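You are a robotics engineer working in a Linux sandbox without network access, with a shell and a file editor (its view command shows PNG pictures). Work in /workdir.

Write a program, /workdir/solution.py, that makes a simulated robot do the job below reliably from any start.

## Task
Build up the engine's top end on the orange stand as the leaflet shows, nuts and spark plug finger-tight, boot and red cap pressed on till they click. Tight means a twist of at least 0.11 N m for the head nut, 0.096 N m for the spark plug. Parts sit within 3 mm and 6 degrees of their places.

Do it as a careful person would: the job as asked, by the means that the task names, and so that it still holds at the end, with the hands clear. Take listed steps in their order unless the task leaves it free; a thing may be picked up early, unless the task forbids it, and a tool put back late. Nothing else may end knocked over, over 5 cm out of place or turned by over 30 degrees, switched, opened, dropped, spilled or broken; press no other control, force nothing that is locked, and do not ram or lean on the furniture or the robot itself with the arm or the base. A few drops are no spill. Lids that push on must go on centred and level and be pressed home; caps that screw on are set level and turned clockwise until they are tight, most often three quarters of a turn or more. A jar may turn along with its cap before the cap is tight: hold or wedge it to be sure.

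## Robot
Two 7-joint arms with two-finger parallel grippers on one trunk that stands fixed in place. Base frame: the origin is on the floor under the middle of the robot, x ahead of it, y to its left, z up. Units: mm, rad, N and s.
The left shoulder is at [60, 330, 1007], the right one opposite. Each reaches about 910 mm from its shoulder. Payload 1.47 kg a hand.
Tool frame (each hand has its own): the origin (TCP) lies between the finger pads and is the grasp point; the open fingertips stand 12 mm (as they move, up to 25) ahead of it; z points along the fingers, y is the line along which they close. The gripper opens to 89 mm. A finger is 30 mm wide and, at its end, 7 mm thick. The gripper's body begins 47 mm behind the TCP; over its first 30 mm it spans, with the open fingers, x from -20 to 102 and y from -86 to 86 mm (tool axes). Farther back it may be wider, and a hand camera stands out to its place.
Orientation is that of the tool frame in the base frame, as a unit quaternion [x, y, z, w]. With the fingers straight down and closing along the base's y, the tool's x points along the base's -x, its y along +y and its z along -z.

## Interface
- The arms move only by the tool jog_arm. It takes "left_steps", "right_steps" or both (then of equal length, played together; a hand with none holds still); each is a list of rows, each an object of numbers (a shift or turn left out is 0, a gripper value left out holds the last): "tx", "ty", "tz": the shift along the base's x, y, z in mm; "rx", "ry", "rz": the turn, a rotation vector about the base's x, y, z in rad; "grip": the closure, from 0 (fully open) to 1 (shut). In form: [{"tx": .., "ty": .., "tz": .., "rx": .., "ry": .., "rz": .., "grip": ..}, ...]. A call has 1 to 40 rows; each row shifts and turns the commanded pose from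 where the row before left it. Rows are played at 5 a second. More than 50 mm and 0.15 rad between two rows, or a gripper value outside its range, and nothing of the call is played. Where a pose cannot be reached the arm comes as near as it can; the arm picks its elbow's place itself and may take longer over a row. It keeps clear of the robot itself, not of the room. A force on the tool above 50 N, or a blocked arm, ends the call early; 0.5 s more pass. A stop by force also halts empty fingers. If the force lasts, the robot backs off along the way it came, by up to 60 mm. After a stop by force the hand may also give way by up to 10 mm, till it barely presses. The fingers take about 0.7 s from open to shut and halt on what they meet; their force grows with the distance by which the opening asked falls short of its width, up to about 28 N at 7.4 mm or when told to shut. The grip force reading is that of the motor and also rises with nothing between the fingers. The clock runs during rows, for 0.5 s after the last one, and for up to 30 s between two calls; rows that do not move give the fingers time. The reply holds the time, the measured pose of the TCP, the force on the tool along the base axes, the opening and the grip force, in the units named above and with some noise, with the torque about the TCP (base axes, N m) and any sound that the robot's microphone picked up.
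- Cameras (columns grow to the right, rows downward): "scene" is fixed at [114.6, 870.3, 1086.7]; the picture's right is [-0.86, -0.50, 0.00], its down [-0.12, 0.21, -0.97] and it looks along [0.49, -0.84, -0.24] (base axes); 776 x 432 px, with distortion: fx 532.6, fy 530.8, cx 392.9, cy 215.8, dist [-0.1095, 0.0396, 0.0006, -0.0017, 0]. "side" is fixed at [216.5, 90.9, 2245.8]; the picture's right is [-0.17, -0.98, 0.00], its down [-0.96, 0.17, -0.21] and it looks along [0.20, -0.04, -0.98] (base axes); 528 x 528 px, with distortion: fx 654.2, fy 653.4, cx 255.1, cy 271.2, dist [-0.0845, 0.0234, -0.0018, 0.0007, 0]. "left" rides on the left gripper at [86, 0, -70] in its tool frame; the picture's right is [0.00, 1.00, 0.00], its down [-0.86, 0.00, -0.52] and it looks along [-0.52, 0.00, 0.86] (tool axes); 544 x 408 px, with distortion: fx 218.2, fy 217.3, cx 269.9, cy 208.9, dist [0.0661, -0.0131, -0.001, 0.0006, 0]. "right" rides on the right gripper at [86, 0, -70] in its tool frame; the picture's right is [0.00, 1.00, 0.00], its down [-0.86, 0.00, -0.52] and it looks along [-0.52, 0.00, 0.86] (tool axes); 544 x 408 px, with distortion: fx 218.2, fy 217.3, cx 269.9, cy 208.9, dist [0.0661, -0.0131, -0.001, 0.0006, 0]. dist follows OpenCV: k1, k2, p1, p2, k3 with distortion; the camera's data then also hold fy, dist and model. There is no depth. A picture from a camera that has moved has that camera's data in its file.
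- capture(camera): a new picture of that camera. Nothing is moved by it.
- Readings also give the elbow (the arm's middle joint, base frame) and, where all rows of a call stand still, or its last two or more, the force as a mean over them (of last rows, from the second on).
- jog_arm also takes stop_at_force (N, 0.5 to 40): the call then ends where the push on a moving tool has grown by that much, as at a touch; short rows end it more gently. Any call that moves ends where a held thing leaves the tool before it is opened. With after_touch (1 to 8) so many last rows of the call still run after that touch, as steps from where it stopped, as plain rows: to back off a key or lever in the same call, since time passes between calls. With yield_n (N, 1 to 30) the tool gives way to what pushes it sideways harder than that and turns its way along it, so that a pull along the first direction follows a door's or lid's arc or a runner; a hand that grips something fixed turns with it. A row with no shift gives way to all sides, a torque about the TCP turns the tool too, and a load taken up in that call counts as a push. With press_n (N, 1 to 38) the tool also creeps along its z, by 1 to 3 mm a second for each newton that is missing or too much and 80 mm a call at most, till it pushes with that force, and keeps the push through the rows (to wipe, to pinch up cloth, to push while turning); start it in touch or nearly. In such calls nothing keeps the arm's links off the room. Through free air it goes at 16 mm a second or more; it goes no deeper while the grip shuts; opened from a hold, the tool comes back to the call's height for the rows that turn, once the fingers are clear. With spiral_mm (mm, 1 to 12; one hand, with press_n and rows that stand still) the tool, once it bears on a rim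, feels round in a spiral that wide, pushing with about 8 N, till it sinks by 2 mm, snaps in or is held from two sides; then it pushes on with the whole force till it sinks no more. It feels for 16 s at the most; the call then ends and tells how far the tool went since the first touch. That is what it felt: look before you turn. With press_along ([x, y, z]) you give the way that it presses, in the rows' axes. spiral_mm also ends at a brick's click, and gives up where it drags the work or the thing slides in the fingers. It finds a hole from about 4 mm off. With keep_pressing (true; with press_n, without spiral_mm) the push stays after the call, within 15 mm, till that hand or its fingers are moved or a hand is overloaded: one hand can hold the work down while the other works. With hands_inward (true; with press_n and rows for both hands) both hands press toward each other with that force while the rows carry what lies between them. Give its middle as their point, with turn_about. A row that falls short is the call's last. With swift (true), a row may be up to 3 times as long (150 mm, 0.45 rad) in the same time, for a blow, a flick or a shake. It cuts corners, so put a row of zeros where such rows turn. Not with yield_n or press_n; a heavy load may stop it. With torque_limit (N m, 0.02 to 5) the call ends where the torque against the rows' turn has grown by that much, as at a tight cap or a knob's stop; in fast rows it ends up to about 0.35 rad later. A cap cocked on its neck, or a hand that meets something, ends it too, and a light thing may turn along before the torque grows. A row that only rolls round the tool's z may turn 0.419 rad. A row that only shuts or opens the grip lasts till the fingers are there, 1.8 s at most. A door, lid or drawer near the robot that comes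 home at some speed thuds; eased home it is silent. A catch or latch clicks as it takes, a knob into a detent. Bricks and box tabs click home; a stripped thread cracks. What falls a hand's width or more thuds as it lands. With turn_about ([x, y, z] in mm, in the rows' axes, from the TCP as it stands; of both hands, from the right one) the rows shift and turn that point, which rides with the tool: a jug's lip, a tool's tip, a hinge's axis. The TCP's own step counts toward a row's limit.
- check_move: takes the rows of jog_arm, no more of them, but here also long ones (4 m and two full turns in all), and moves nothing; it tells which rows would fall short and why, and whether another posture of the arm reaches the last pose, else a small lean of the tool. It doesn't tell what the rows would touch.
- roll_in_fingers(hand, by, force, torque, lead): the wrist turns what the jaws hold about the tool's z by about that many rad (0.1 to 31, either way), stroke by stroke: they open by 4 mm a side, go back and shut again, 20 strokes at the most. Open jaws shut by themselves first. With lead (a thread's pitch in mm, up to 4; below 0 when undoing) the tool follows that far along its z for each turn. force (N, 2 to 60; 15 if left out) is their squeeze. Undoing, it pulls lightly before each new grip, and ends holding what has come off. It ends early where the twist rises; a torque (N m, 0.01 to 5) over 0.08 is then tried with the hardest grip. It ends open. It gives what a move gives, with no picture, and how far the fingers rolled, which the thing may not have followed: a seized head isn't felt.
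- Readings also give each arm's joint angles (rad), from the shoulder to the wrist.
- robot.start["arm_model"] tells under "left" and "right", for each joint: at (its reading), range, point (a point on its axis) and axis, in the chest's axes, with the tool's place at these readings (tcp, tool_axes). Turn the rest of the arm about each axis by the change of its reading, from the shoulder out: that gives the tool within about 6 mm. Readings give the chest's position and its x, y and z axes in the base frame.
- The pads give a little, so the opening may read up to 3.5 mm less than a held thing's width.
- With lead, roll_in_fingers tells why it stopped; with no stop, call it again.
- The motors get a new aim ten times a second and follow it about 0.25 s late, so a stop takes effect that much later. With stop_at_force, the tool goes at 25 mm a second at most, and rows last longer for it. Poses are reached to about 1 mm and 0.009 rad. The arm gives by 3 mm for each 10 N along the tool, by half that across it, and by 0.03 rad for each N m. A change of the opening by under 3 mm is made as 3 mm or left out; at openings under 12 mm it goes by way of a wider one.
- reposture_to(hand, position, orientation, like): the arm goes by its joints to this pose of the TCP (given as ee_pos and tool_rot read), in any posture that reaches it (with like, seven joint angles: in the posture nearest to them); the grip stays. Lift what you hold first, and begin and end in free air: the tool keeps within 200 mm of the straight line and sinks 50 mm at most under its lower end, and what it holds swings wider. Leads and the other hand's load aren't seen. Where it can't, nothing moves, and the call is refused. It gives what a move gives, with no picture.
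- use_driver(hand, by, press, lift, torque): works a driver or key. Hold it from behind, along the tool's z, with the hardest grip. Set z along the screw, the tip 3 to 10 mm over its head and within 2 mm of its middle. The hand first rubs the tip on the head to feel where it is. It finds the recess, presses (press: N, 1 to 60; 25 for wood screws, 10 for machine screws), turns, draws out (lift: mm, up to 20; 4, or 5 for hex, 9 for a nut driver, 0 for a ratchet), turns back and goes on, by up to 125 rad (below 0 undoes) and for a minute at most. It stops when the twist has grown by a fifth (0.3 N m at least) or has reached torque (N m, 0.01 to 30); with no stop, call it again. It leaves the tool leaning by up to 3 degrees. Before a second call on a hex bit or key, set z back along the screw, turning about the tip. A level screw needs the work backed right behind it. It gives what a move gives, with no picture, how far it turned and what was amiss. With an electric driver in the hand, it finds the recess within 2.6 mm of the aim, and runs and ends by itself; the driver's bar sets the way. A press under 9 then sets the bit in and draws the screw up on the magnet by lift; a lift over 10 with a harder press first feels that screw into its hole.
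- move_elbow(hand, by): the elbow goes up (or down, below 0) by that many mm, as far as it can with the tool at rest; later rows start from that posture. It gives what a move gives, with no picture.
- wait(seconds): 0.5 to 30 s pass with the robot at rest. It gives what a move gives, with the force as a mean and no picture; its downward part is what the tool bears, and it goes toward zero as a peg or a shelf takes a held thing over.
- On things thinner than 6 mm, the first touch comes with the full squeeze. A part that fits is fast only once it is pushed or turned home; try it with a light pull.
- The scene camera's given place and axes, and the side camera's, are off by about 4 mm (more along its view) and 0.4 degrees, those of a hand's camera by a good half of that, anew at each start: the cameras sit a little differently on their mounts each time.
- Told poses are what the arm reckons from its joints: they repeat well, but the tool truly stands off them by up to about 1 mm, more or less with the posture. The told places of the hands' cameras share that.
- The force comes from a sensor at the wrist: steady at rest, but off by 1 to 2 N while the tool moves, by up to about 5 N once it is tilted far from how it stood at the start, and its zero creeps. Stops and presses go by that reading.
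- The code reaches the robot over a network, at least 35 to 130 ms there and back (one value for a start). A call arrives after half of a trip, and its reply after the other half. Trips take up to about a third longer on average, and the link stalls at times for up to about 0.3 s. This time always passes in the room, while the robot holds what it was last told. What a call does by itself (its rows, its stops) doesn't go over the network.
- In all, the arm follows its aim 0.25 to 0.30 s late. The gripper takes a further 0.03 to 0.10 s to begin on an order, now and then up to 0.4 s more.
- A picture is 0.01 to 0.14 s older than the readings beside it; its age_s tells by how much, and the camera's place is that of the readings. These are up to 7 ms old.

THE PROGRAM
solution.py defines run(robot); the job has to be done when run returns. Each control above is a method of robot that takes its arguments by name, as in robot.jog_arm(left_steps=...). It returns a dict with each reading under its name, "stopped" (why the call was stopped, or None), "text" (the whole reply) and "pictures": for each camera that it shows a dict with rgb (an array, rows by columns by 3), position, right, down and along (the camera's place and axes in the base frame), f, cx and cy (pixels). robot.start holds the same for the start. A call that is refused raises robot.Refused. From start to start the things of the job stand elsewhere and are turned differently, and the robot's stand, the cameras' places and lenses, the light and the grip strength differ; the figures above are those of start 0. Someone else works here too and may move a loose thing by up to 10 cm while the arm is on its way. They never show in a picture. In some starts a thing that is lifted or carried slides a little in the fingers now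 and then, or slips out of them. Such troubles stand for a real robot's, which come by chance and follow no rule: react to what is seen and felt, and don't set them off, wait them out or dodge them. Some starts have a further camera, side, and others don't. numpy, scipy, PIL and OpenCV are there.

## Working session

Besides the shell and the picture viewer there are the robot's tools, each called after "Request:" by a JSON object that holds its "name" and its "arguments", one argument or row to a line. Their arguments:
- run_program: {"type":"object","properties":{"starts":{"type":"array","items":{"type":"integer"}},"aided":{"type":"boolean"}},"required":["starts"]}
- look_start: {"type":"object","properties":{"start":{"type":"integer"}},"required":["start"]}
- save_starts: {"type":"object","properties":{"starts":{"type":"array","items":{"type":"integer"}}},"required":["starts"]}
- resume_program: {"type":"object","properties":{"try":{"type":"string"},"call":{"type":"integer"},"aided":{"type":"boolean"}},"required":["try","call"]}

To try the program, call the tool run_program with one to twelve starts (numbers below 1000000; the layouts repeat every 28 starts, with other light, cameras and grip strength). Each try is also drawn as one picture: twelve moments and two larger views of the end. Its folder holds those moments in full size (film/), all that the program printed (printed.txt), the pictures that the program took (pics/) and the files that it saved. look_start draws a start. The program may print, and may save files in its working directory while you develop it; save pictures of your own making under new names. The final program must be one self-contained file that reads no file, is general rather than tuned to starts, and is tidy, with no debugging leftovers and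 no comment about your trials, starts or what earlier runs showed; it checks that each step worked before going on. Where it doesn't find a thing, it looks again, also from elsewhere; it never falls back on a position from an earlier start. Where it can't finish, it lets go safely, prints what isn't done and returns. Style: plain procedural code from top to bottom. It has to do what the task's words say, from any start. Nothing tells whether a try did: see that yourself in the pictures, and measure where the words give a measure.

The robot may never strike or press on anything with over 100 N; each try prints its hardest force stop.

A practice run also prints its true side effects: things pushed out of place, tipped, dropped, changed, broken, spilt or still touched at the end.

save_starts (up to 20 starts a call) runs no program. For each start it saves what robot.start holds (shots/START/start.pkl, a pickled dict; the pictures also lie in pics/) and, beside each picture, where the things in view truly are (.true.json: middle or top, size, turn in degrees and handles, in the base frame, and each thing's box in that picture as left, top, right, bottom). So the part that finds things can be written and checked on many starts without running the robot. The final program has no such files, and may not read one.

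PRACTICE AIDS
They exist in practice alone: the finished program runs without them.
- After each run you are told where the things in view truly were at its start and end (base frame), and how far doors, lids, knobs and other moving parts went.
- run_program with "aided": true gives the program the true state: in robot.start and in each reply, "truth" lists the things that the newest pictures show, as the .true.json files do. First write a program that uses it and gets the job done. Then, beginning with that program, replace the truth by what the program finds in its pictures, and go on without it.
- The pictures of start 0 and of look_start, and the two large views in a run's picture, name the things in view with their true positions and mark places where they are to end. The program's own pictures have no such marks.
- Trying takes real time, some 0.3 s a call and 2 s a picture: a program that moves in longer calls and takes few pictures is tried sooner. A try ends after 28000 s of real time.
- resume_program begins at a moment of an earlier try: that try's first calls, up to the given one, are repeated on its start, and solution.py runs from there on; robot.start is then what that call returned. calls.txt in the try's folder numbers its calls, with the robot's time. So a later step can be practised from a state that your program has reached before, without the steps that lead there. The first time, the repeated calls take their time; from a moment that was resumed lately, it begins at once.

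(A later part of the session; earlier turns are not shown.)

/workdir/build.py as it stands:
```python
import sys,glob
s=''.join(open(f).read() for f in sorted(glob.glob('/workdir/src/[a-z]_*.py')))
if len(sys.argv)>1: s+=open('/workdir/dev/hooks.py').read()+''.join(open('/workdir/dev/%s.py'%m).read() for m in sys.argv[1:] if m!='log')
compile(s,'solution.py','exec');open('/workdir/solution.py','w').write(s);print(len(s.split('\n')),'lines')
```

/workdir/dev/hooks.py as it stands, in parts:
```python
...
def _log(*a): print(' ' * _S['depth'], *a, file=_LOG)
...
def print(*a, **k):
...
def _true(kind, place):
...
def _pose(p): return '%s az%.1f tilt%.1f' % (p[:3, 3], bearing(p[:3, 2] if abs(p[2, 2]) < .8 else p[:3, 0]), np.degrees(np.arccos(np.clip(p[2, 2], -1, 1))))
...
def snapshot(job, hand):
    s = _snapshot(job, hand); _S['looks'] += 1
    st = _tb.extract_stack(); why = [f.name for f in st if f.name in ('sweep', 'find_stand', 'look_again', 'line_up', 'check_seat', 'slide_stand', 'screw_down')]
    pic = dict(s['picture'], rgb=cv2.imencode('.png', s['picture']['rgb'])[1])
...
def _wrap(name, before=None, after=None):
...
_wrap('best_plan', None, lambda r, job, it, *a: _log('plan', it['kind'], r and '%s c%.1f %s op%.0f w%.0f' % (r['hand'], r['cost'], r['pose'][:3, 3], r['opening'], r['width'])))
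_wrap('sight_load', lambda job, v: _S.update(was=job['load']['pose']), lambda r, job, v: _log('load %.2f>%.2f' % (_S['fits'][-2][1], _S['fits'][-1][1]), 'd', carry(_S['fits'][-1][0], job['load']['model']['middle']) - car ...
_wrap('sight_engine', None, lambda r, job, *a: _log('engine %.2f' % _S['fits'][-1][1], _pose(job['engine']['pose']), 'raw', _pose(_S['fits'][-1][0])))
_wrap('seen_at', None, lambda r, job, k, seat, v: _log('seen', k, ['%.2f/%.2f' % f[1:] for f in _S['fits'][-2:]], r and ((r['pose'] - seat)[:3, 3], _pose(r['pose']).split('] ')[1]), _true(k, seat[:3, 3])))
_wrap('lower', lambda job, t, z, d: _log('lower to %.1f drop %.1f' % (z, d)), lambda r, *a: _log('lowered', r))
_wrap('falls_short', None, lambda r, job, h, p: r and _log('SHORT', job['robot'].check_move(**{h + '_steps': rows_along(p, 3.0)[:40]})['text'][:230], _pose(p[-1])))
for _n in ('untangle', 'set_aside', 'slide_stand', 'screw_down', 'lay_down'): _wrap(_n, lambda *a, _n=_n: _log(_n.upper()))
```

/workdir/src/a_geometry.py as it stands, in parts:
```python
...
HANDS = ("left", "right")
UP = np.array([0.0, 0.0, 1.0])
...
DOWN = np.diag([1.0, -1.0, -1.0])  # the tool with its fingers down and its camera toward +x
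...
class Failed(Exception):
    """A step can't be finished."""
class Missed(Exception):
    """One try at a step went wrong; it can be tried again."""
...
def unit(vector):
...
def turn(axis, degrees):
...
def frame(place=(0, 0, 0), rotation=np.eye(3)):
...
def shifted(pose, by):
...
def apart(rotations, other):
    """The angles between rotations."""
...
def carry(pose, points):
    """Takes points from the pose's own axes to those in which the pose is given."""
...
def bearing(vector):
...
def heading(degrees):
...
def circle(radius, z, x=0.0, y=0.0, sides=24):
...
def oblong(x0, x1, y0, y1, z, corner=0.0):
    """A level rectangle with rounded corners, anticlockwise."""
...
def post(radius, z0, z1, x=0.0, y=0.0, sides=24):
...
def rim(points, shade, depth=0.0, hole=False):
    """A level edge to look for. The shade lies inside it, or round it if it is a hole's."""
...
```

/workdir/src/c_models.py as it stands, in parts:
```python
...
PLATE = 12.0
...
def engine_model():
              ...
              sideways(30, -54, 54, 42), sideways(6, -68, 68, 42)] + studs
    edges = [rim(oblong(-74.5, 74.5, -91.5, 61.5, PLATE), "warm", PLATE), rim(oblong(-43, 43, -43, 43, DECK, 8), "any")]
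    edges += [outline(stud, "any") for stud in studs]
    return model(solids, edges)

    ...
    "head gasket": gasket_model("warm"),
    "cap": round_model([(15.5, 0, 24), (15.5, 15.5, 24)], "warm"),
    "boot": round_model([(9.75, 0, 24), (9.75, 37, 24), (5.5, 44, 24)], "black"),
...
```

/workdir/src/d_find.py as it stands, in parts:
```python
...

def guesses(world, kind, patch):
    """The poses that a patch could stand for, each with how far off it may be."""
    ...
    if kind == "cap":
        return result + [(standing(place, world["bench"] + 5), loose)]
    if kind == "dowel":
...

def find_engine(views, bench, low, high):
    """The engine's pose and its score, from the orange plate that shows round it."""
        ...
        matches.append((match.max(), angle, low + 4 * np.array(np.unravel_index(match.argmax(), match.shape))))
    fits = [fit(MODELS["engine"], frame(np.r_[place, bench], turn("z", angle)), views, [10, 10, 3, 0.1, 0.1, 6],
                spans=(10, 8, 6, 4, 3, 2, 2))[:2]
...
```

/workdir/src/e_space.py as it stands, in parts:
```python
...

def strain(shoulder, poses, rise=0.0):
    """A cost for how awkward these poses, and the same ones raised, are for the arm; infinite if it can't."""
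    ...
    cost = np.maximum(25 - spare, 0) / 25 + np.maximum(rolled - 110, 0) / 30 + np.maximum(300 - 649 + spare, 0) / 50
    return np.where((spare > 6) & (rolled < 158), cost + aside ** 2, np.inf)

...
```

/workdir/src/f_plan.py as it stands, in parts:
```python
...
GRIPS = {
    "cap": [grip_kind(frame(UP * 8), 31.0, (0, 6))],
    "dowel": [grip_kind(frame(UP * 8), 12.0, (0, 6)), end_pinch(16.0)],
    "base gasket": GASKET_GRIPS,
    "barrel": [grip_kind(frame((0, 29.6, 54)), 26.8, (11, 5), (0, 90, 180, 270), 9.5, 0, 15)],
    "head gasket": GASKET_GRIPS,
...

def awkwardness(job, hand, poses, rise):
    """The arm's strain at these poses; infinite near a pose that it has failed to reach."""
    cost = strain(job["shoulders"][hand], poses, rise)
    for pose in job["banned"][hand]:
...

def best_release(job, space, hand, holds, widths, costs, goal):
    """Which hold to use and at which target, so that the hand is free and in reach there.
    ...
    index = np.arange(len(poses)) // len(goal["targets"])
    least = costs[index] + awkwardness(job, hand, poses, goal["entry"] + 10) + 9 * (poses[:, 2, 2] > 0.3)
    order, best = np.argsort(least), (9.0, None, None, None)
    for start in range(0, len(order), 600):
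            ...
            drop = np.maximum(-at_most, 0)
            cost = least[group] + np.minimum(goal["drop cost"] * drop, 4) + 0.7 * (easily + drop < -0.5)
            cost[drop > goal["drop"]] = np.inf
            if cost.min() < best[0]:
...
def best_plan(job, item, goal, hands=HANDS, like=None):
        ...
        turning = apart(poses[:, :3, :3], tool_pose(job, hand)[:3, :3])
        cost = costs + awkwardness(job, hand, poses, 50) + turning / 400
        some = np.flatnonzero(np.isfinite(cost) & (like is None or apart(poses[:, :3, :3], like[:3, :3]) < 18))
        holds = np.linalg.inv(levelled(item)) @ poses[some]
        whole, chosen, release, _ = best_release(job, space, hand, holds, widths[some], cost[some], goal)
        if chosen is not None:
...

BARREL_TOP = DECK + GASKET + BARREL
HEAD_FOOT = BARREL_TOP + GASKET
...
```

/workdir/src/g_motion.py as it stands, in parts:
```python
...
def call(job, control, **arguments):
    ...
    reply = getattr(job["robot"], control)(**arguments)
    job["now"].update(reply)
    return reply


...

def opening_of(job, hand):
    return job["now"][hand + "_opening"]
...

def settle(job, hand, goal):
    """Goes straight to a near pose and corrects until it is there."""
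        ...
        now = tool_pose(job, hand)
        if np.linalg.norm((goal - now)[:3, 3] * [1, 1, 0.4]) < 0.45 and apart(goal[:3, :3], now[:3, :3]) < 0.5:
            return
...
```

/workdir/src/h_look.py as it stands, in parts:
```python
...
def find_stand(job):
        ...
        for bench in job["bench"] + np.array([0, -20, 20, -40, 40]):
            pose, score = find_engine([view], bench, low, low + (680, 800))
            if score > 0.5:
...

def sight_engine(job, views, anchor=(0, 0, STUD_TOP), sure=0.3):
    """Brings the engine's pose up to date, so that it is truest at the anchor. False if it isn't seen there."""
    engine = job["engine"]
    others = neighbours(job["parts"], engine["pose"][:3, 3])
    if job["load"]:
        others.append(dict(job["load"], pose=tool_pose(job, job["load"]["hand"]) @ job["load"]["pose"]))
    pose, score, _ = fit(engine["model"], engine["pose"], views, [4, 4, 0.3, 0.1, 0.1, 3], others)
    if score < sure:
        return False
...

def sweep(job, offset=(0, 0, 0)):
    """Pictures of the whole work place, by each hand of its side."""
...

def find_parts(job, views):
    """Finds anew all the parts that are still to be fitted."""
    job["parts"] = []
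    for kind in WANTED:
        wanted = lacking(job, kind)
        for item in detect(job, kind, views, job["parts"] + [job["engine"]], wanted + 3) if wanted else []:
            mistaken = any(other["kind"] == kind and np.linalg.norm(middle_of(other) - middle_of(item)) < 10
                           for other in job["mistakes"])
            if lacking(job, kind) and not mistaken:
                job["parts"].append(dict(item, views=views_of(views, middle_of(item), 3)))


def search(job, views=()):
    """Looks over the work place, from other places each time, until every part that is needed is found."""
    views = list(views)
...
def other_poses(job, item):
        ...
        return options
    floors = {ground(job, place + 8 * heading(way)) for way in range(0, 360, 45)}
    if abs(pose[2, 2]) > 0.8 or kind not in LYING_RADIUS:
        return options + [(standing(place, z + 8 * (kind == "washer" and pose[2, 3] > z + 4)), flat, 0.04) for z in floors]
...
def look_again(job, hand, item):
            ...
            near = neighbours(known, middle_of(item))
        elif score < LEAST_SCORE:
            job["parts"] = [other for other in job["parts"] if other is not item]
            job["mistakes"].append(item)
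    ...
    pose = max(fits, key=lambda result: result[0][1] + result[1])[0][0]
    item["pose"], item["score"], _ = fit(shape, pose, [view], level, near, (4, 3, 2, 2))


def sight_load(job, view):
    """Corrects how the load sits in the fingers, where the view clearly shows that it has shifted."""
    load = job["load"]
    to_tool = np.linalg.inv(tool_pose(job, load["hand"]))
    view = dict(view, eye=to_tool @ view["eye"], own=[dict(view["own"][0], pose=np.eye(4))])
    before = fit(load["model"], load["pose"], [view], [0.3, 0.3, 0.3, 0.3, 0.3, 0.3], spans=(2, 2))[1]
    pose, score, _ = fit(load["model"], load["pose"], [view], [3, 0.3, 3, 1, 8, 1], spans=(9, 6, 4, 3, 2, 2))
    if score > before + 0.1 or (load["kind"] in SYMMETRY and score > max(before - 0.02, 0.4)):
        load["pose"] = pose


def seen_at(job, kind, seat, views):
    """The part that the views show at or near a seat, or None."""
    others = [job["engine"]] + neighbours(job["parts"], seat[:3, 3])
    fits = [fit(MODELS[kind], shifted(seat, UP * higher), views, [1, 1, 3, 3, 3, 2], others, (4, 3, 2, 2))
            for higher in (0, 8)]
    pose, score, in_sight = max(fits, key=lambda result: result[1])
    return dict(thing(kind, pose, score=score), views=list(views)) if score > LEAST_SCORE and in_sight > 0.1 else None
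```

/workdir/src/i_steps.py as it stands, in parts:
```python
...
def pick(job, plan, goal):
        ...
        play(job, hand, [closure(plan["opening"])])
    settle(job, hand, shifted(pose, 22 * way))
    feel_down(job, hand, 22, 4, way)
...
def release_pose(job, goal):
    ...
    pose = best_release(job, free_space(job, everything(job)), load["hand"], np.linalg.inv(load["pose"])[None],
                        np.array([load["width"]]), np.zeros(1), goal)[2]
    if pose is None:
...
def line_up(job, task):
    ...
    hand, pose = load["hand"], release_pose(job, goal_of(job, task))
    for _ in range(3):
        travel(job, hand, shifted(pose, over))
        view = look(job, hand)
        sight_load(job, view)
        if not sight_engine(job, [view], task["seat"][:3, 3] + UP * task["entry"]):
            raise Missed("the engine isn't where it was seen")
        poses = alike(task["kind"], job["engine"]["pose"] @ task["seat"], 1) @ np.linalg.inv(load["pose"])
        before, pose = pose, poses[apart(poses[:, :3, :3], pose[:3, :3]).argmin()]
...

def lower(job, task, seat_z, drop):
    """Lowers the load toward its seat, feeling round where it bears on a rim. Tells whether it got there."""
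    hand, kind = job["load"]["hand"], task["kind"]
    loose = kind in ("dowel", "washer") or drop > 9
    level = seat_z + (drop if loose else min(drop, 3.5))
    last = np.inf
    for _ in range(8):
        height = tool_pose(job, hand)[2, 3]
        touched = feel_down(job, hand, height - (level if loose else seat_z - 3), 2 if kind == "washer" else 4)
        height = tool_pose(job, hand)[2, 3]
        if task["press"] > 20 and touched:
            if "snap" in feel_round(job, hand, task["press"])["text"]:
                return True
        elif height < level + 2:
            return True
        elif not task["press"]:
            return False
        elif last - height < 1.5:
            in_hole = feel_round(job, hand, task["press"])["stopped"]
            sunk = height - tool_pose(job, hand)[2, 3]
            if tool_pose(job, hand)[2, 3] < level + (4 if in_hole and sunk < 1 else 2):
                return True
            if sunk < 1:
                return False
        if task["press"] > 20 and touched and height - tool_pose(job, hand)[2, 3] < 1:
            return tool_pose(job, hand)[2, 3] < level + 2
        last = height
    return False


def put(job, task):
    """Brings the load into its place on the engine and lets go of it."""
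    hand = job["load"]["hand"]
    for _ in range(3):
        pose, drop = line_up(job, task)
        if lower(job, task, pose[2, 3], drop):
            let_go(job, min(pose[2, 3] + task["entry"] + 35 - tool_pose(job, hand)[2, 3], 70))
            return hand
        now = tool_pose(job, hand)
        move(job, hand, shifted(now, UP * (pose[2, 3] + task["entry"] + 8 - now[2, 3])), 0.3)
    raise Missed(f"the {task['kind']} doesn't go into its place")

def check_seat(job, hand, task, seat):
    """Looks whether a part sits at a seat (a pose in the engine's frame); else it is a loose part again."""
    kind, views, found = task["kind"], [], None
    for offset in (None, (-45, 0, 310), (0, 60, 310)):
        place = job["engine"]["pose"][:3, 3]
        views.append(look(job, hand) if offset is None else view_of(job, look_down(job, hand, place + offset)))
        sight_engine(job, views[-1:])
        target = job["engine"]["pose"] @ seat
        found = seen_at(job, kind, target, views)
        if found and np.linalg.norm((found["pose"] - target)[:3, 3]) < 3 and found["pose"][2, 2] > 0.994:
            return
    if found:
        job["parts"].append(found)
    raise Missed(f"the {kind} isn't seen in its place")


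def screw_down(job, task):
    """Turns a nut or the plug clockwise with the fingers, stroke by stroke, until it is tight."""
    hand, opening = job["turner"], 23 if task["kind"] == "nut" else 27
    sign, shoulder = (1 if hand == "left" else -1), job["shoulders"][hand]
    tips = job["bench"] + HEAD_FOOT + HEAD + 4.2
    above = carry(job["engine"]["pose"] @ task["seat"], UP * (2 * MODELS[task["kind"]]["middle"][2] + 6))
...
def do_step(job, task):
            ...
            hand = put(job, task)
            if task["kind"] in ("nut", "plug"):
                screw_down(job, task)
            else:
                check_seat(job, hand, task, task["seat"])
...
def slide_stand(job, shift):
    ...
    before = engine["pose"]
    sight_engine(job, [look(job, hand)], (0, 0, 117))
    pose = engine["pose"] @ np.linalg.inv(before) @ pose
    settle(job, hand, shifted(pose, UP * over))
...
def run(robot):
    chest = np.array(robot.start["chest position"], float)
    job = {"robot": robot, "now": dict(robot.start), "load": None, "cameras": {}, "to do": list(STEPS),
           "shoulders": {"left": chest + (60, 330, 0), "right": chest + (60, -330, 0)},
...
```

```bash
cd /workdir; cat > tmp/ed.py <<'EOF'
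import glob
def rep(a,b,n=1):
    F=[f for f in sorted(glob.glob('/workdir/src/*.py'))+['/workdir/dev/hooks.py'] if a in open(f).read()]
    assert len(F)==1 and open(F[0]).read().count(a)==n,(F,a[:70],[open(f).read().count(a) for f in F])
    s=open(F[0]).read();open(F[0],'w').write(s.replace(a,b))
def fn(name,new):
    "replace a whole top-level function"
    import re
    for f in sorted(glob.glob('/workdir/src/*.py')):
        s=open(f).read();m=re.search(r'^def %s\(.*?(?=\n\n\n\S|\n\n# ---|\n*\Z)'%name,s,re.S|re.M)
        if m:
            open(f,'w').write(s[:m.start()]+new.strip('\n')+s[m.end():] if new.strip() else s[:m.start()]+s[m.end():].lstrip('\n'));return
    raise KeyError(name)
EOF
cat > tmp/e1.py <<'EOF'
from ed import *
rep('''    edges = [rim(oblong(-74.5, 74.5, -91.5, 61.5, PLATE), "warm", PLATE), rim(oblong(-43, 43, -43, 43, DECK, 8), "any")]
    edges += [outline(stud, "any") for stud in studs]
    return model(solids, edges)''','''    return model(solids, [rim(oblong(-43, 43, -43, 43, DECK, 8), "any")] + [outline(stud, "any") for stud in studs])''')
rep('''    fits = [fit(MODELS["engine"], frame(np.r_[place, bench], turn("z", angle)), views, [10, 10, 3, 0.1, 0.1, 6],''',
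'''    plate = rim(oblong(-74.5, 74.5, -91.5, 61.5, PLATE), "warm", PLATE)
    shape = dict(MODELS["engine"], edges=MODELS["engine"]["edges"] + [plate])
    fits = [fit(shape, frame(np.r_[place, bench], turn("z", angle)), views, [10, 10, 3, 0.1, 0.1, 6],''')
rep('round_model([(15.5, 0, 24), (15.5, 15.5, 24)], "warm")','round_model([(15.4, 0, 24), (15.4, 13.5, 24)], "warm")')
rep('grip_kind(frame(UP * 8), 31.0, (0, 6))','grip_kind(frame(UP * 7), 31.0, (0, 5.5), depth=6.0)')
rep('''def guesses(world, kind, patch):''','''def leaning(kind, place, bench):
    """The poses of a round part that has slid half off a board."""
    rotations = [turn("z", angle) @ turn("y", 33) for angle in range(0, 360, 45)]
    return [frame(np.r_[place[:2], bench + 14] - rotation @ MODELS[kind]["middle"], rotation) for rotation in rotations]


def guesses(world, kind, patch):''')
rep('''result + [(standing(place, world["bench"] + 5), loose)]''','''result + [(pose, loose) for pose in leaning(kind, place, world["bench"]) if by_an_edge]''')
rep('''    floors = {ground(job, place + 8 * heading(way)) for way in range(0, 360, 45)}
''','''    floors = {ground(job, place + 10 * heading(way)) for way in range(0, 360, 45)}
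    if kind == "cap" and len(floors) > 1:
        options += [(guess, free, 0.0) for guess in leaning(kind, place, job["bench"])]
''')
rep('''        cost = costs + awkwardness(job, hand, poses, 50) + turning / 400
''','''        cost = costs + awkwardness(job, hand, poses, 50) + turning / 400
        if like is not None:
            cost += np.linalg.norm((poses - like)[:, :3, 3], axis=1) / 60
''')
fn('sight_load','''
def sight_load(job, view):
    """Corrects how the load sits in the fingers.

    One view tells little of a small thing's distance, so that is taken to have slid the way its weight pulls.
    """
    load = job["load"]
    tool = tool_pose(job, load["hand"])
    level = frame(tool[:3, 3], turn("z", bearing(tool[:3, 1]) - 90))
    view = dict(view, eye=np.linalg.inv(level) @ view["eye"],
                own=[dict(view["own"][0], pose=np.linalg.inv(level) @ tool)])
    guess = np.linalg.inv(level) @ tool @ load["pose"]
    small = is_round(load["kind"])
    close = fit(load["model"], guess, [view], [0.3, 0.2, 0.3, 0.3, 1, 0.3] if small else [2, 2, 2, 3, 3, 2],
                spans=(4, 3, 2, 2) if small else (8, 6, 4, 3, 2, 2))
    slid = [fit(load["model"], shifted(guess, -UP * by), [view], [0.3, 0.2, 3, 0.3, 8, 0.3] if small else [3, 2, 3, 3, 8, 2],
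                spans=(8, 6, 4, 3, 2, 2)) for by in (0, 4)]
    pose, score, _ = max([(close[0], close[1] + 0.12, 0)] + slid, key=lambda result: result[1])
    if score > 0.35:
        load["pose"] = np.linalg.inv(tool) @ level @ pose
''')
fn('seen_at','''
def dowel_shows(view, seat):
    """Whether a seated dowel's bright rim shows in front of its stud."""
    top = carry(seat, UP * 16)
    way = bearing(view["eye"][:3, 3] - top)
    arc = np.array([heading(way + angle) for angle in range(-40, 41, 10)])
    tops = top + np.outer(np.arange(-1, 1.1, 0.5), heading(way))[:, None]
    outer, inner = (sample(view["shades"]["light"], pixels(view, tops + radius * arc)).mean(1) for radius in (5.1, 2.0))
    return (outer - inner).max() > 0.12


def seen_at(job, kind, seat, views):
    """The part that the views show at or near a seat, or None. All this is in the engine's frame."""
    if kind == "dowel":
        return thing(kind, seat) if dowel_shows(views[-1], seat) else None
    engine = dict(job["engine"], pose=np.eye(4))
    fits = [fit(MODELS[kind], shifted(seat, UP * higher), views, [1, 1, 3, 3, 3, 2], [engine], (4, 3, 2, 2))
            for higher in (0, 8)]
    pose, score, in_sight = max(fits, key=lambda result: result[1])
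    return thing(kind, pose, score=score) if score > LEAST_SCORE and in_sight > 0.1 else None
''')
rep('''def sight_engine(job, views, anchor=(0, 0, STUD_TOP), sure=0.3):
    """Brings the engine's pose up to date, so that it is truest at the anchor. False if it isn't seen there."""
    engine = job["engine"]
    others = neighbours(job["parts"], engine["pose"][:3, 3])
''','''def sight_engine(job, views, anchor=(0, 0, STUD_TOP), shape=None):
    """Brings the engine's pose up to date, so that it is truest at the anchor. False if it isn't seen there."""
    engine = job["engine"]
    others = neighbours(job["parts"], engine["pose"][:3, 3])
''')
rep('''fit(engine["model"], engine["pose"], views, [4, 4, 0.3, 0.1, 0.1, 3], others)
    if score < sure:''','''fit(shape or engine["model"], engine["pose"], views, [4, 4, 0.3, 0.1, 0.1, 3], others)
    if score < 0.3:''')
rep('''    pose, score, _ = fit(load["model"], load["pose"], [view], [3, 0.3''','',0) if 0 else None
rep('''def sweep(job, offset''','''def in_frame(view, pose):
    """A view with all its poses given in the frame of a pose."""
    back = np.linalg.inv(pose)
    return dict(view, eye=back @ view["eye"], own=[dict(part, pose=back @ part["pose"]) for part in view["own"]])


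def sweep(job, offset''')
rep('''    view = dict(view, eye=np.linalg.inv(level) @ view["eye"],
                own=[dict(view["own"][0], pose=np.linalg.inv(level) @ tool)])
    guess = np.linalg.inv(level) @ tool @ load["pose"]
''','''    view, guess = in_frame(view, level), np.linalg.inv(level) @ tool @ load["pose"]
''')
fn('check_seat','''
def check_seat(job, hand, task, seat):
    """Looks whether a part sits at a seat (a pose in the engine's frame); else it is a loose part again."""
    kind, engine, views, found = task["kind"], job["engine"], [], None
    shape = with_part(engine["model"], kind, seat)
    for roll in (None, -60, 60):
        if roll is not None:
            place = (engine["pose"] @ seat)[:3, 3]
            over = frame(place, turn("z", bearing(place - job["shoulders"][hand]) + roll) @ DOWN)
            over[2, 3] = job["bench"] + max(STUD_TOP, seat[2, 3] + 2 * MODELS[kind]["middle"][2]) + 35
            travel(job, hand, clear_over(job, hand, over, opening_of(job, hand), 15))
        view = look(job, hand)
        sight_engine(job, [view], seat[:3, 3], shape)
        views.append(in_frame(view, engine["pose"]))
        found = seen_at(job, kind, seat, views)
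        if found and np.linalg.norm((found["pose"] - seat)[:3, 3]) < 2.5 and found["pose"][2, 2] > 0.994:
            return
    if found:
        job["parts"].append(dict(found, pose=engine["pose"] @ found["pose"], views=[]))
    raise Missed(f"the {kind} isn't seen in its place")
''')
fn('lower','''
def lower(job, task, seat_z, drop):
    """Lowers the load toward its seat, feeling round where it bears on a rim. Tells whether it got there."""
    hand, kind = job["load"]["hand"], task["kind"]
    loose = kind in ("dowel", "washer") or drop > 9
    level = seat_z + (drop if loose else min(drop, 3.5))
    for _ in range(8):
        before = height_of(job, hand)
        feel_down(job, hand, before - (level if loose else seat_z - 3), 2 if kind == "washer" else 4)
        if height_of(job, hand) < level + 2:
            return True
        if before - height_of(job, hand) < 1.5:
            before = height_of(job, hand)
            in_hole = task["press"] and feel_round(job, hand, task["press"])["stopped"]
            sunk = before - height_of(job, hand)
            if height_of(job, hand) < level + (4 if in_hole and sunk < 1 else 2):
                return True
            if sunk < 1:
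                return False
    return False


def push_on(job, task, seat_z):
    """Pushes the held cap or boot onto its place. Tells whether it is on, clicked home or not."""
    hand = job["load"]["hand"]
    job["clicked"] = False
    feel_down(job, hand, height_of(job, hand) - seat_z - 1, 4)
    for press in (task["press"], 35):
        if not job["clicked"]:
            feel_round(job, hand, press)
    return job["clicked"] or height_of(job, hand) < seat_z + 5


def press_home(job, task):
    """Presses the cap or the boot with the shut fingers till it clicks."""
    hand = job["turner"]
    top = carry(job["engine"]["pose"] @ task["seat"], UP * 2 * MODELS[task["kind"]]["middle"][2])
    pose = frame(top + UP * (fingertip(4) + 15), turn("z", bearing(top - job["shoulders"][hand])) @ DOWN)
    travel(job, hand, pose, 4)
    feel_down(job, hand, 17, 4)
    play(job, hand, [row()] * 8, press_n=35)
    move(job, hand, shifted(pose, 10 * UP), 0.4)
    if not job["clicked"]:
        print(f"the {task['kind']} was pressed, but no click was heard")
''')
rep('''        if lower(job, task, pose[2, 3], drop):
            let_go(job, min(pose[2, 3] + task["entry"] + 35 - tool_pose(job, hand)[2, 3], 70))
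''','''        if push_on(job, task, pose[2, 3]) if task["kind"] in CLICKING else lower(job, task, pose[2, 3], drop):
            let_go(job, min(pose[2, 3] + task["entry"] + 35 - height_of(job, hand), 70))
''')
rep('''            if task["kind"] in ("nut", "plug"):
                screw_down(job, task)
''','''            if task["kind"] in CLICKING and not job["clicked"]:
                hand = job["turner"]
                press_home(job, task)
            if task["kind"] in ("nut", "plug"):
                screw_down(job, task)
''')
rep('''    job["now"].update(reply)
''','''    job["now"].update(reply)
    job["clicked"] |= "heard: snap" in reply["text"]
''')
rep('''"load": None, "cameras": {},''','''"load": None, "clicked": False, "cameras": {},''')
rep('''def opening_of(job, hand):''','''def height_of(job, hand):
    return job["now"][hand + "_ee_pos"][2]


def opening_of(job, hand):''')
rep('''BARREL_TOP = DECK''','''CLICKING = ("cap", "boot")
BARREL_TOP = DECK''')
rep('''def settle(job, hand, goal):''','''def settle(job, hand, goal, within=0.5):''')
rep('''[1, 1, 0.4]) < 0.45 and apart(goal[:3, :3], now[:3, :3]) < 0.5:''','''[1, 1, 0.3]) < within and apart(goal[:3, :3], now[:3, :3]) < 0.8:''')
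rep('settle(job, hand, shifted(pose, 22 * way))','settle(job, hand, shifted(pose, 22 * way), 0.9)')
# slack when the part is already in the hand
rep('''def strain(shoulder, poses, rise=0.0):''','''def strain(shoulder, poses, rise, slack):''')
rep('(spare > 6) & (rolled < 158)','(spare > 6 - 3 * slack) & (rolled < 158 + 3 * slack)')
rep('''def awkwardness(job, hand, poses, rise):''','''def awkwardness(job, hand, poses, rise, slack=0):''')
rep('strain(job["shoulders"][hand], poses, rise)','strain(job["shoulders"][hand], poses, rise, slack)')
rep('def best_release(job, space, hand, holds, widths, costs, goal):','def best_release(job, space, hand, holds, widths, costs, goal, slack=0):')
rep('awkwardness(job, hand, poses, goal["entry"] + 10) + 9 *','awkwardness(job, hand, poses, goal["entry"] + 10, slack) + 20 *')
rep('(9.0, None, None, None)','(9.0 + 3 * slack, None, None, None)')
rep('''cost = least[group] + np.minimum(goal["drop cost"] * drop, 4) + 0.7 * (easily + drop < -0.5)
            cost[drop > goal["drop"]] = np.inf''','''cost = least[group] + np.minimum(goal["drop cost"] * drop, 4) + 0.7 * (easily + drop < -0.5)
            cost += np.where(drop > goal["drop"] + slack, np.inf, 2.0 * (drop > goal["drop"]))''')
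rep('''np.array([load["width"]]), np.zeros(1), goal)[2]''','''np.array([load["width"]]), np.zeros(1), goal, slack=2)[2]''')
rep('''_log('load %.2f>%.2f' % (_S['fits'][-2][1], _S['fits'][-1][1]), 'd', carry(_S['fits'][-1][0], job['load']['model']['middle']) - carry(_S['was'], job['load']['model']['middle']), 'a%.1f' % apart(_S['fits'][-1][0][:3, :3], _S['was'][:3, :3]), 'taken' * (job['load']['pose'] is not _S['was']),''',
'''_log('load', '/'.join('%.2f' % f[1] for f in _S['fits'][-3:]), 'd', carry(job['load']['pose'], job['load']['model']['middle']) - carry(_S['was'], job['load']['model']['middle']), 'a%.1f' % apart(job['load']['pose'][:3, :3], _S['was'][:3, :3]),''')
rep('''r and ((r['pose'] - seat)[:3, 3], _pose(r['pose']).split('] ')[1]), _true(k, seat[:3, 3]))''','''r and '%s %s' % ((r['pose'] - seat)[:3, 3], _pose(r['pose']).split('] ')[1]), _true(k, (job['engine']['pose'] @ seat)[:3, 3]))''')
rep('''_wrap('falls_short',''','''_wrap('push_on', lambda job, t, z: _log('lower to %.1f' % z), lambda r, *a: _log('lowered', r))
_wrap('falls_short',''')
rep("'screw_down', 'lay_down'): _wrap","'screw_down', 'lay_down', 'press_home'): _wrap")
EOF
cd tmp; python e1.py; cat > l1.py <<'EOF'
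from lib import *
import re
for f in sorted(glob.glob('/workdir/runs/%s*/look*.pkl'%sys.argv[1])):
    d=pickle.load(open(f,'rb'));job=d['job']
    if d['why'][-1]!='line_up' or (sys.argv[2:] and job['load']['kind'] not in sys.argv[2:]): continue
    d=loadlook(f);v=lookview(d);job=d['job'];L=job['load'];L['model']=MODELS[L['kind']];was=L['pose'];R=[]
    _f=fit
    def fit(*a,**k): R.append(_f(*a,**k));return R[-1]
    sight_load(job,v);fit=_f
    m=L['model']['middle'];print(f[14:-4],L['kind'],['%.2f'%r[1] for r in R],carry(L['pose'],m)-carry(was,m),'a%.1f'%apart(was[:3,:3],L['pose'][:3,:3]))
EOF
OMP_NUM_THREADS=1 python l1.py 016
```

```text
016_start0/look016 cap [] [-0.41  0.11 -0.43] a0.9
016_start0/look020 dowel [] [ 0.25 -0.12  0.32] a0.4
016_start0/look021 dowel [] [-0.13  0.08 -1.06] a2.9
016_start0/look027 dowel [] [0.39 0.19 0.47] a0.6
016_start0/look034 dowel [] [ 0.17 -0.19  0.25] a0.4
016_start0/look035 dowel [] [-0.23 -0.03 -0.22] a0.2
016_start0/look036 dowel [] [-0.15  0.06 -0.13] a0.3
016_start2/look018 cap [] [-0.08  0.1  -1.74] a12.2
016_start2/look019 cap [] [-0.38 -0.1  -0.48] a0.9
016_start2/look024 dowel [] [0. 0. 0.] a0.0
016_start2/look028 dowel [] [-0.03 -0.08 -0.01] a0.1
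016_start2/look033 base gasket [] [-0.32  0.1  -0.02] a0.3
016_start2/look038 barrel [] [-0.1  -2.86  0.37] a0.5
016_start4/look016 cap [] [ 0.03 -0.1  -0.58] a8.8
016_start4/look020 dowel [] [-0.22 -0.14 -0.17] a0.1
016_start4/look024 dowel [] [-0.14 -0.13 -0.09] a0.0
016_start4/look028 base gasket [] [ 0.72 -0.22 -0.38] a0.4
016_start4/look032 barrel [] [ 0.01  2.58 -0.57] a0.6
016_start6/look016 cap [] [0.1  0.18 0.07] a0.4
016_start6/look020 dowel [] [-0.26  0.22 -0.25] a0.2
016_start6/look024 dowel [] [-0.01 -0.07 -0.04] a0.1
016_start6/look028 base gasket [] [-0.12  0.27  0.2 ] a0.7
016_start6/look034 base gasket [] [ 0.11 -0.35  1.  ] a3.8
016_start6/look042 barrel [] [-0.56  2.76  0.69] a0.7
```

```bash
cd /workdir/tmp; python - <<'EOF'
from ed import *
rep('frame((0, 29.6, 54)), 26.8','frame((0, 32.3, 54)), 27.0')
EOF
cat > d2.py <<'EOF'
from lib import *
C=[]
for f in sorted(glob.glob('/workdir/runs/016*/look*.pkl')):
    d=pickle.load(open(f,'rb'));job=d['job']
    if d['why'][-1]=='line_up' and job['load']['kind']=='dowel':
        d=loadlook(f);v=lookview(d);C.append(('H',v,d['shot']['own'][0]['pose']@job['load']['pose']))
    if d['why'][-1]=='look_again' and d['item']['kind']=='dowel':
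        d=loadlook(f);v=lookview(d);t=min([t for t in d['truth'] if t['name']=='hollow dowel'],key=lambda t:np.linalg.norm(t['centre']-middle_of(d['item'])))
        C.append(('N',v,standing(t['centre'],t['centre'][2]-8)))
M=MODELS['dowel']
def mk(R,r,outer,body=True):
    b=post(R,0,16);E=[outline(b,'any')]*body+[rim(circle(r,16),'light',hole=True),rim(circle(r,0),'light')]
    if outer: E+=[rim(circle(R,16),outer),rim(circle(R,0),outer,hole=True)]
    return model([b],E,M['marks'])
for a in [(5.8,4,None),(6,4.3,None),(6,4.3,'light'),(6,4.3,'any'),(6,4.6,'any'),(6,4.6,'light'),(6,4.6,'light',False),(6,4.3,'light',False),(6,4.8,'light',False),(5.8,4.3,'light',False)]:
    m=mk(*a);o={'H':[],'N':[]}
    for k,v,p in C:
        q,s,_=fit(m,p,[v],[1,1,1.5,.5,.5,.5] if k=='H' else [2,2,.05,.1,.1,.1],spans=(6,4,3,2,2));o[k].append(np.r_[s,likeness(m,q,[v],[])[0],(q-p)[:3,3]@unit(q[:3,3]-v['eye'][:3,3])])
    print(a,[(k,np.mean(x,0),np.min(x,0)[0].round(2)) for k,x in o.items()])
EOF
OMP_NUM_THREADS=1 python d2.py
```

```text
(5.8, 4, None) [('H', array([0.42, 0.7 , 0.43]), np.float64(0.23)), ('N', array([0.54, 0.86, 0.17]), np.float64(0.0))]
(6, 4.3, None) [('H', array([0.39, 0.69, 0.51]), np.float64(0.25)), ('N', array([0.5 , 0.86, 0.19]), np.float64(0.0))]
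(6, 4.3, 'light') [('H', array([0.35, 0.7 , 0.86]), np.float64(0.18)), ('N', array([0.46, 0.86, 0.23]), np.float64(0.0))]
(6, 4.3, 'any') [('H', array([0.4 , 0.69, 0.79]), np.float64(0.28)), ('N', array([0.44, 0.86, 0.18]), np.float64(0.0))]
(6, 4.6, 'any') [('H', array([0.38, 0.68, 0.75]), np.float64(0.3)), ('N', array([0.4 , 0.85, 0.14]), np.float64(0.0))]
(6, 4.6, 'light') [('H', array([0.33, 0.69, 0.78]), np.float64(0.16)), ('N', array([0.42, 0.86, 0.25]), np.float64(0.0))]
(6, 4.6, 'light', False) [('H', array([0.34, 0.7 , 0.15]), np.float64(0.13)), ('N', array([0.49, 0.86, 0.19]), np.float64(0.0))]
(6, 4.3, 'light', False) [('H', array([0.35, 0.7 , 0.26]), np.float64(0.08)), ('N', array([0.52, 0.86, 0.19]), np.float64(0.0))]
(6, 4.8, 'light', False) [('H', array([0.32, 0.69, 0.03]), np.float64(0.15)), ('N', array([0.45, 0.86, 0.18]), np.float64(0.0))]
(5.8, 4.3, 'light', False) [('H', array([0.36, 0.7 , 0.15]), np.float64(0.1)), ('N', array([0.52, 0.86, 0.18]), np.float64(0.0))]
```

```bash
cd /workdir/tmp; cat >> d2.py <<'EOF'
ims=[]
for k,v,p in [c for c in C if c[0]=='H'][::2]+[c for c in C if c[0]=='N'][1::3][:6]:
    q,s,_=fit(M,p,[v],[1,1,1.5,.5,.5,.5] if k=='H' else [2,2,.05,.1,.1,.1],spans=(6,4,3,2,2))
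    im=closeup(v,thing('dowel',q),15,230);cv2.putText(im,'%.2f'%s,(2,12),0,.45,(0,255,255));ims.append(im)
sheet(ims,7)
EOF
sed -i 's/^for a in \[.*/for a in []:/' d2.py; OMP_NUM_THREADS=1 python d2.py
```

```text
(no output)
```

View /workdir/tmp/a.png

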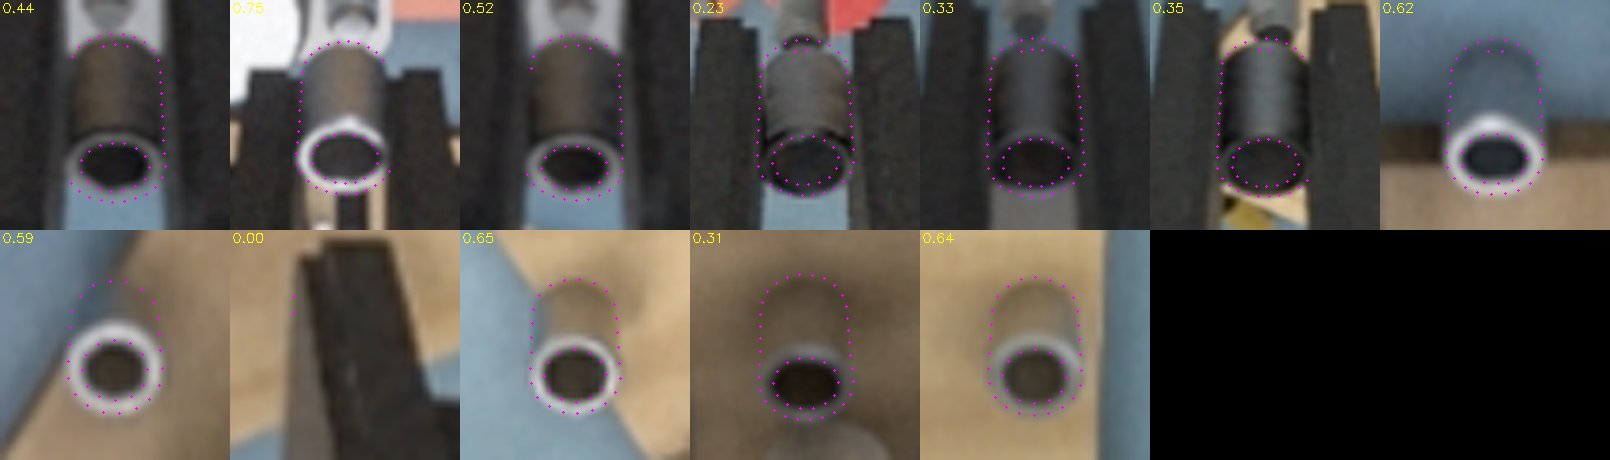

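```bash
cd /workdir/tmp; cat > e2.py <<'EOF'
from ed import *
rep('''        elif score < LEAST_SCORE:
''','''        elif score < LEAST_SCORE * (0.6 if item.get("confirmed") else 1):
''')
rep('''    item["pose"], item["score"], _ = fit(shape, pose, [view], level, near, (4, 3, 2, 2))
''','''    item["pose"], item["score"], _ = fit(shape, pose, [view], level, near, (4, 3, 2, 2))
    item["confirmed"] = True
''')
fn('find_parts','''
def find_parts(job, views):
    """Finds anew all the parts that are still to be fitted; where a near look has shown none, they count less."""
    def doubted(item):
        return sum(other["kind"] == item["kind"] and np.linalg.norm(middle_of(other) - middle_of(item)) < 10
                   for other in job["mistakes"])

    job["parts"] = []
    for kind in WANTED:
        wanted = lacking(job, kind)
        found = detect(job, kind, views, job["parts"] + [job["engine"]], wanted + 3) if wanted else []
        for item in sorted((item for item in found if doubted(item) < 2), key=doubted)[:wanted]:
            job["parts"].append(dict(item, views=views_of(views, middle_of(item), 3)))
''')
rep('''def find_engine(views, bench, low, high):''','''def find_engine(shape, views, bench, low, high):''')
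rep('''    shape = dict(MODELS["engine"], edges=MODELS["engine"]["edges"] + [plate])''','''    shape = dict(shape, edges=shape["edges"] + [plate])''')
rep('''find_engine([view], bench, low, low + (680, 800))''','''find_engine(MODELS["engine"], [view], bench, low, low + (680, 800))''')
rep('''def in_frame(view, pose):''','''def find_engine_again(job):
    """Looks for the engine from above with a free hand, for it may have been moved."""
    engine = job["engine"]
    hands = [hand for hand in HANDS if not job["load"] or hand != job["load"]["hand"]]
    for hand, offset in itertools.product(hands, ((-70, 0, 370), (-30, 60, 350))):
        views = [view_of(job, look_down(job, hand, engine["pose"][:3, 3] + offset))]
        pose, score = find_engine(engine["model"], views, job["bench"], job["low"], job["high"])
        if score > 0.4:
            engine["pose"] = standing(pose[:3, 3], job["bench"], bearing(pose[:3, 0]))
            return
    raise Failed("the engine's stand can't be found")


def in_frame(view, pose):''')
rep('''    for _ in range(3):
        travel(job, hand, shifted(pose, over))
        view = look(job, hand)
        sight_load(job, view)
        if not sight_engine(job, [view], task["seat"][:3, 3] + UP * task["entry"]):
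            raise Missed("the engine isn't where it was seen")
        poses =''','''    for attempt in range(3):
        travel(job, hand, shifted(pose, over))
        view = look(job, hand)
        sight_load(job, view)
        if not sight_engine(job, [view], task["seat"][:3, 3] + UP * task["entry"]) and attempt == 0:
            find_engine_again(job)
            pose = release_pose(job, goal_of(job, task))
            continue
        poses =''')
rep('''    sight_engine(job, [look(job, hand)], (0, 0, 117))
''','''    if not sight_engine(job, [look(job, hand)], (0, 0, 117)):
        find_engine_again(job)
        return
''')
rep('''    for _ in range(8):
        try:
            if job["load"]:
                lay_down(job)
            if not any(item["kind"] == task["kind"] for item in job["parts"]):
''','''    for attempt in range(9):
        try:
            if job["load"]:
                lay_down(job)
            if attempt in (3, 6) or not any(item["kind"] == task["kind"] for item in job["parts"]):
''')
rep('''    return dict(tool''','',0) if 0 else None
EOF
python e2.py; cd ..; python build.py log
```

```text
1895 lines
```

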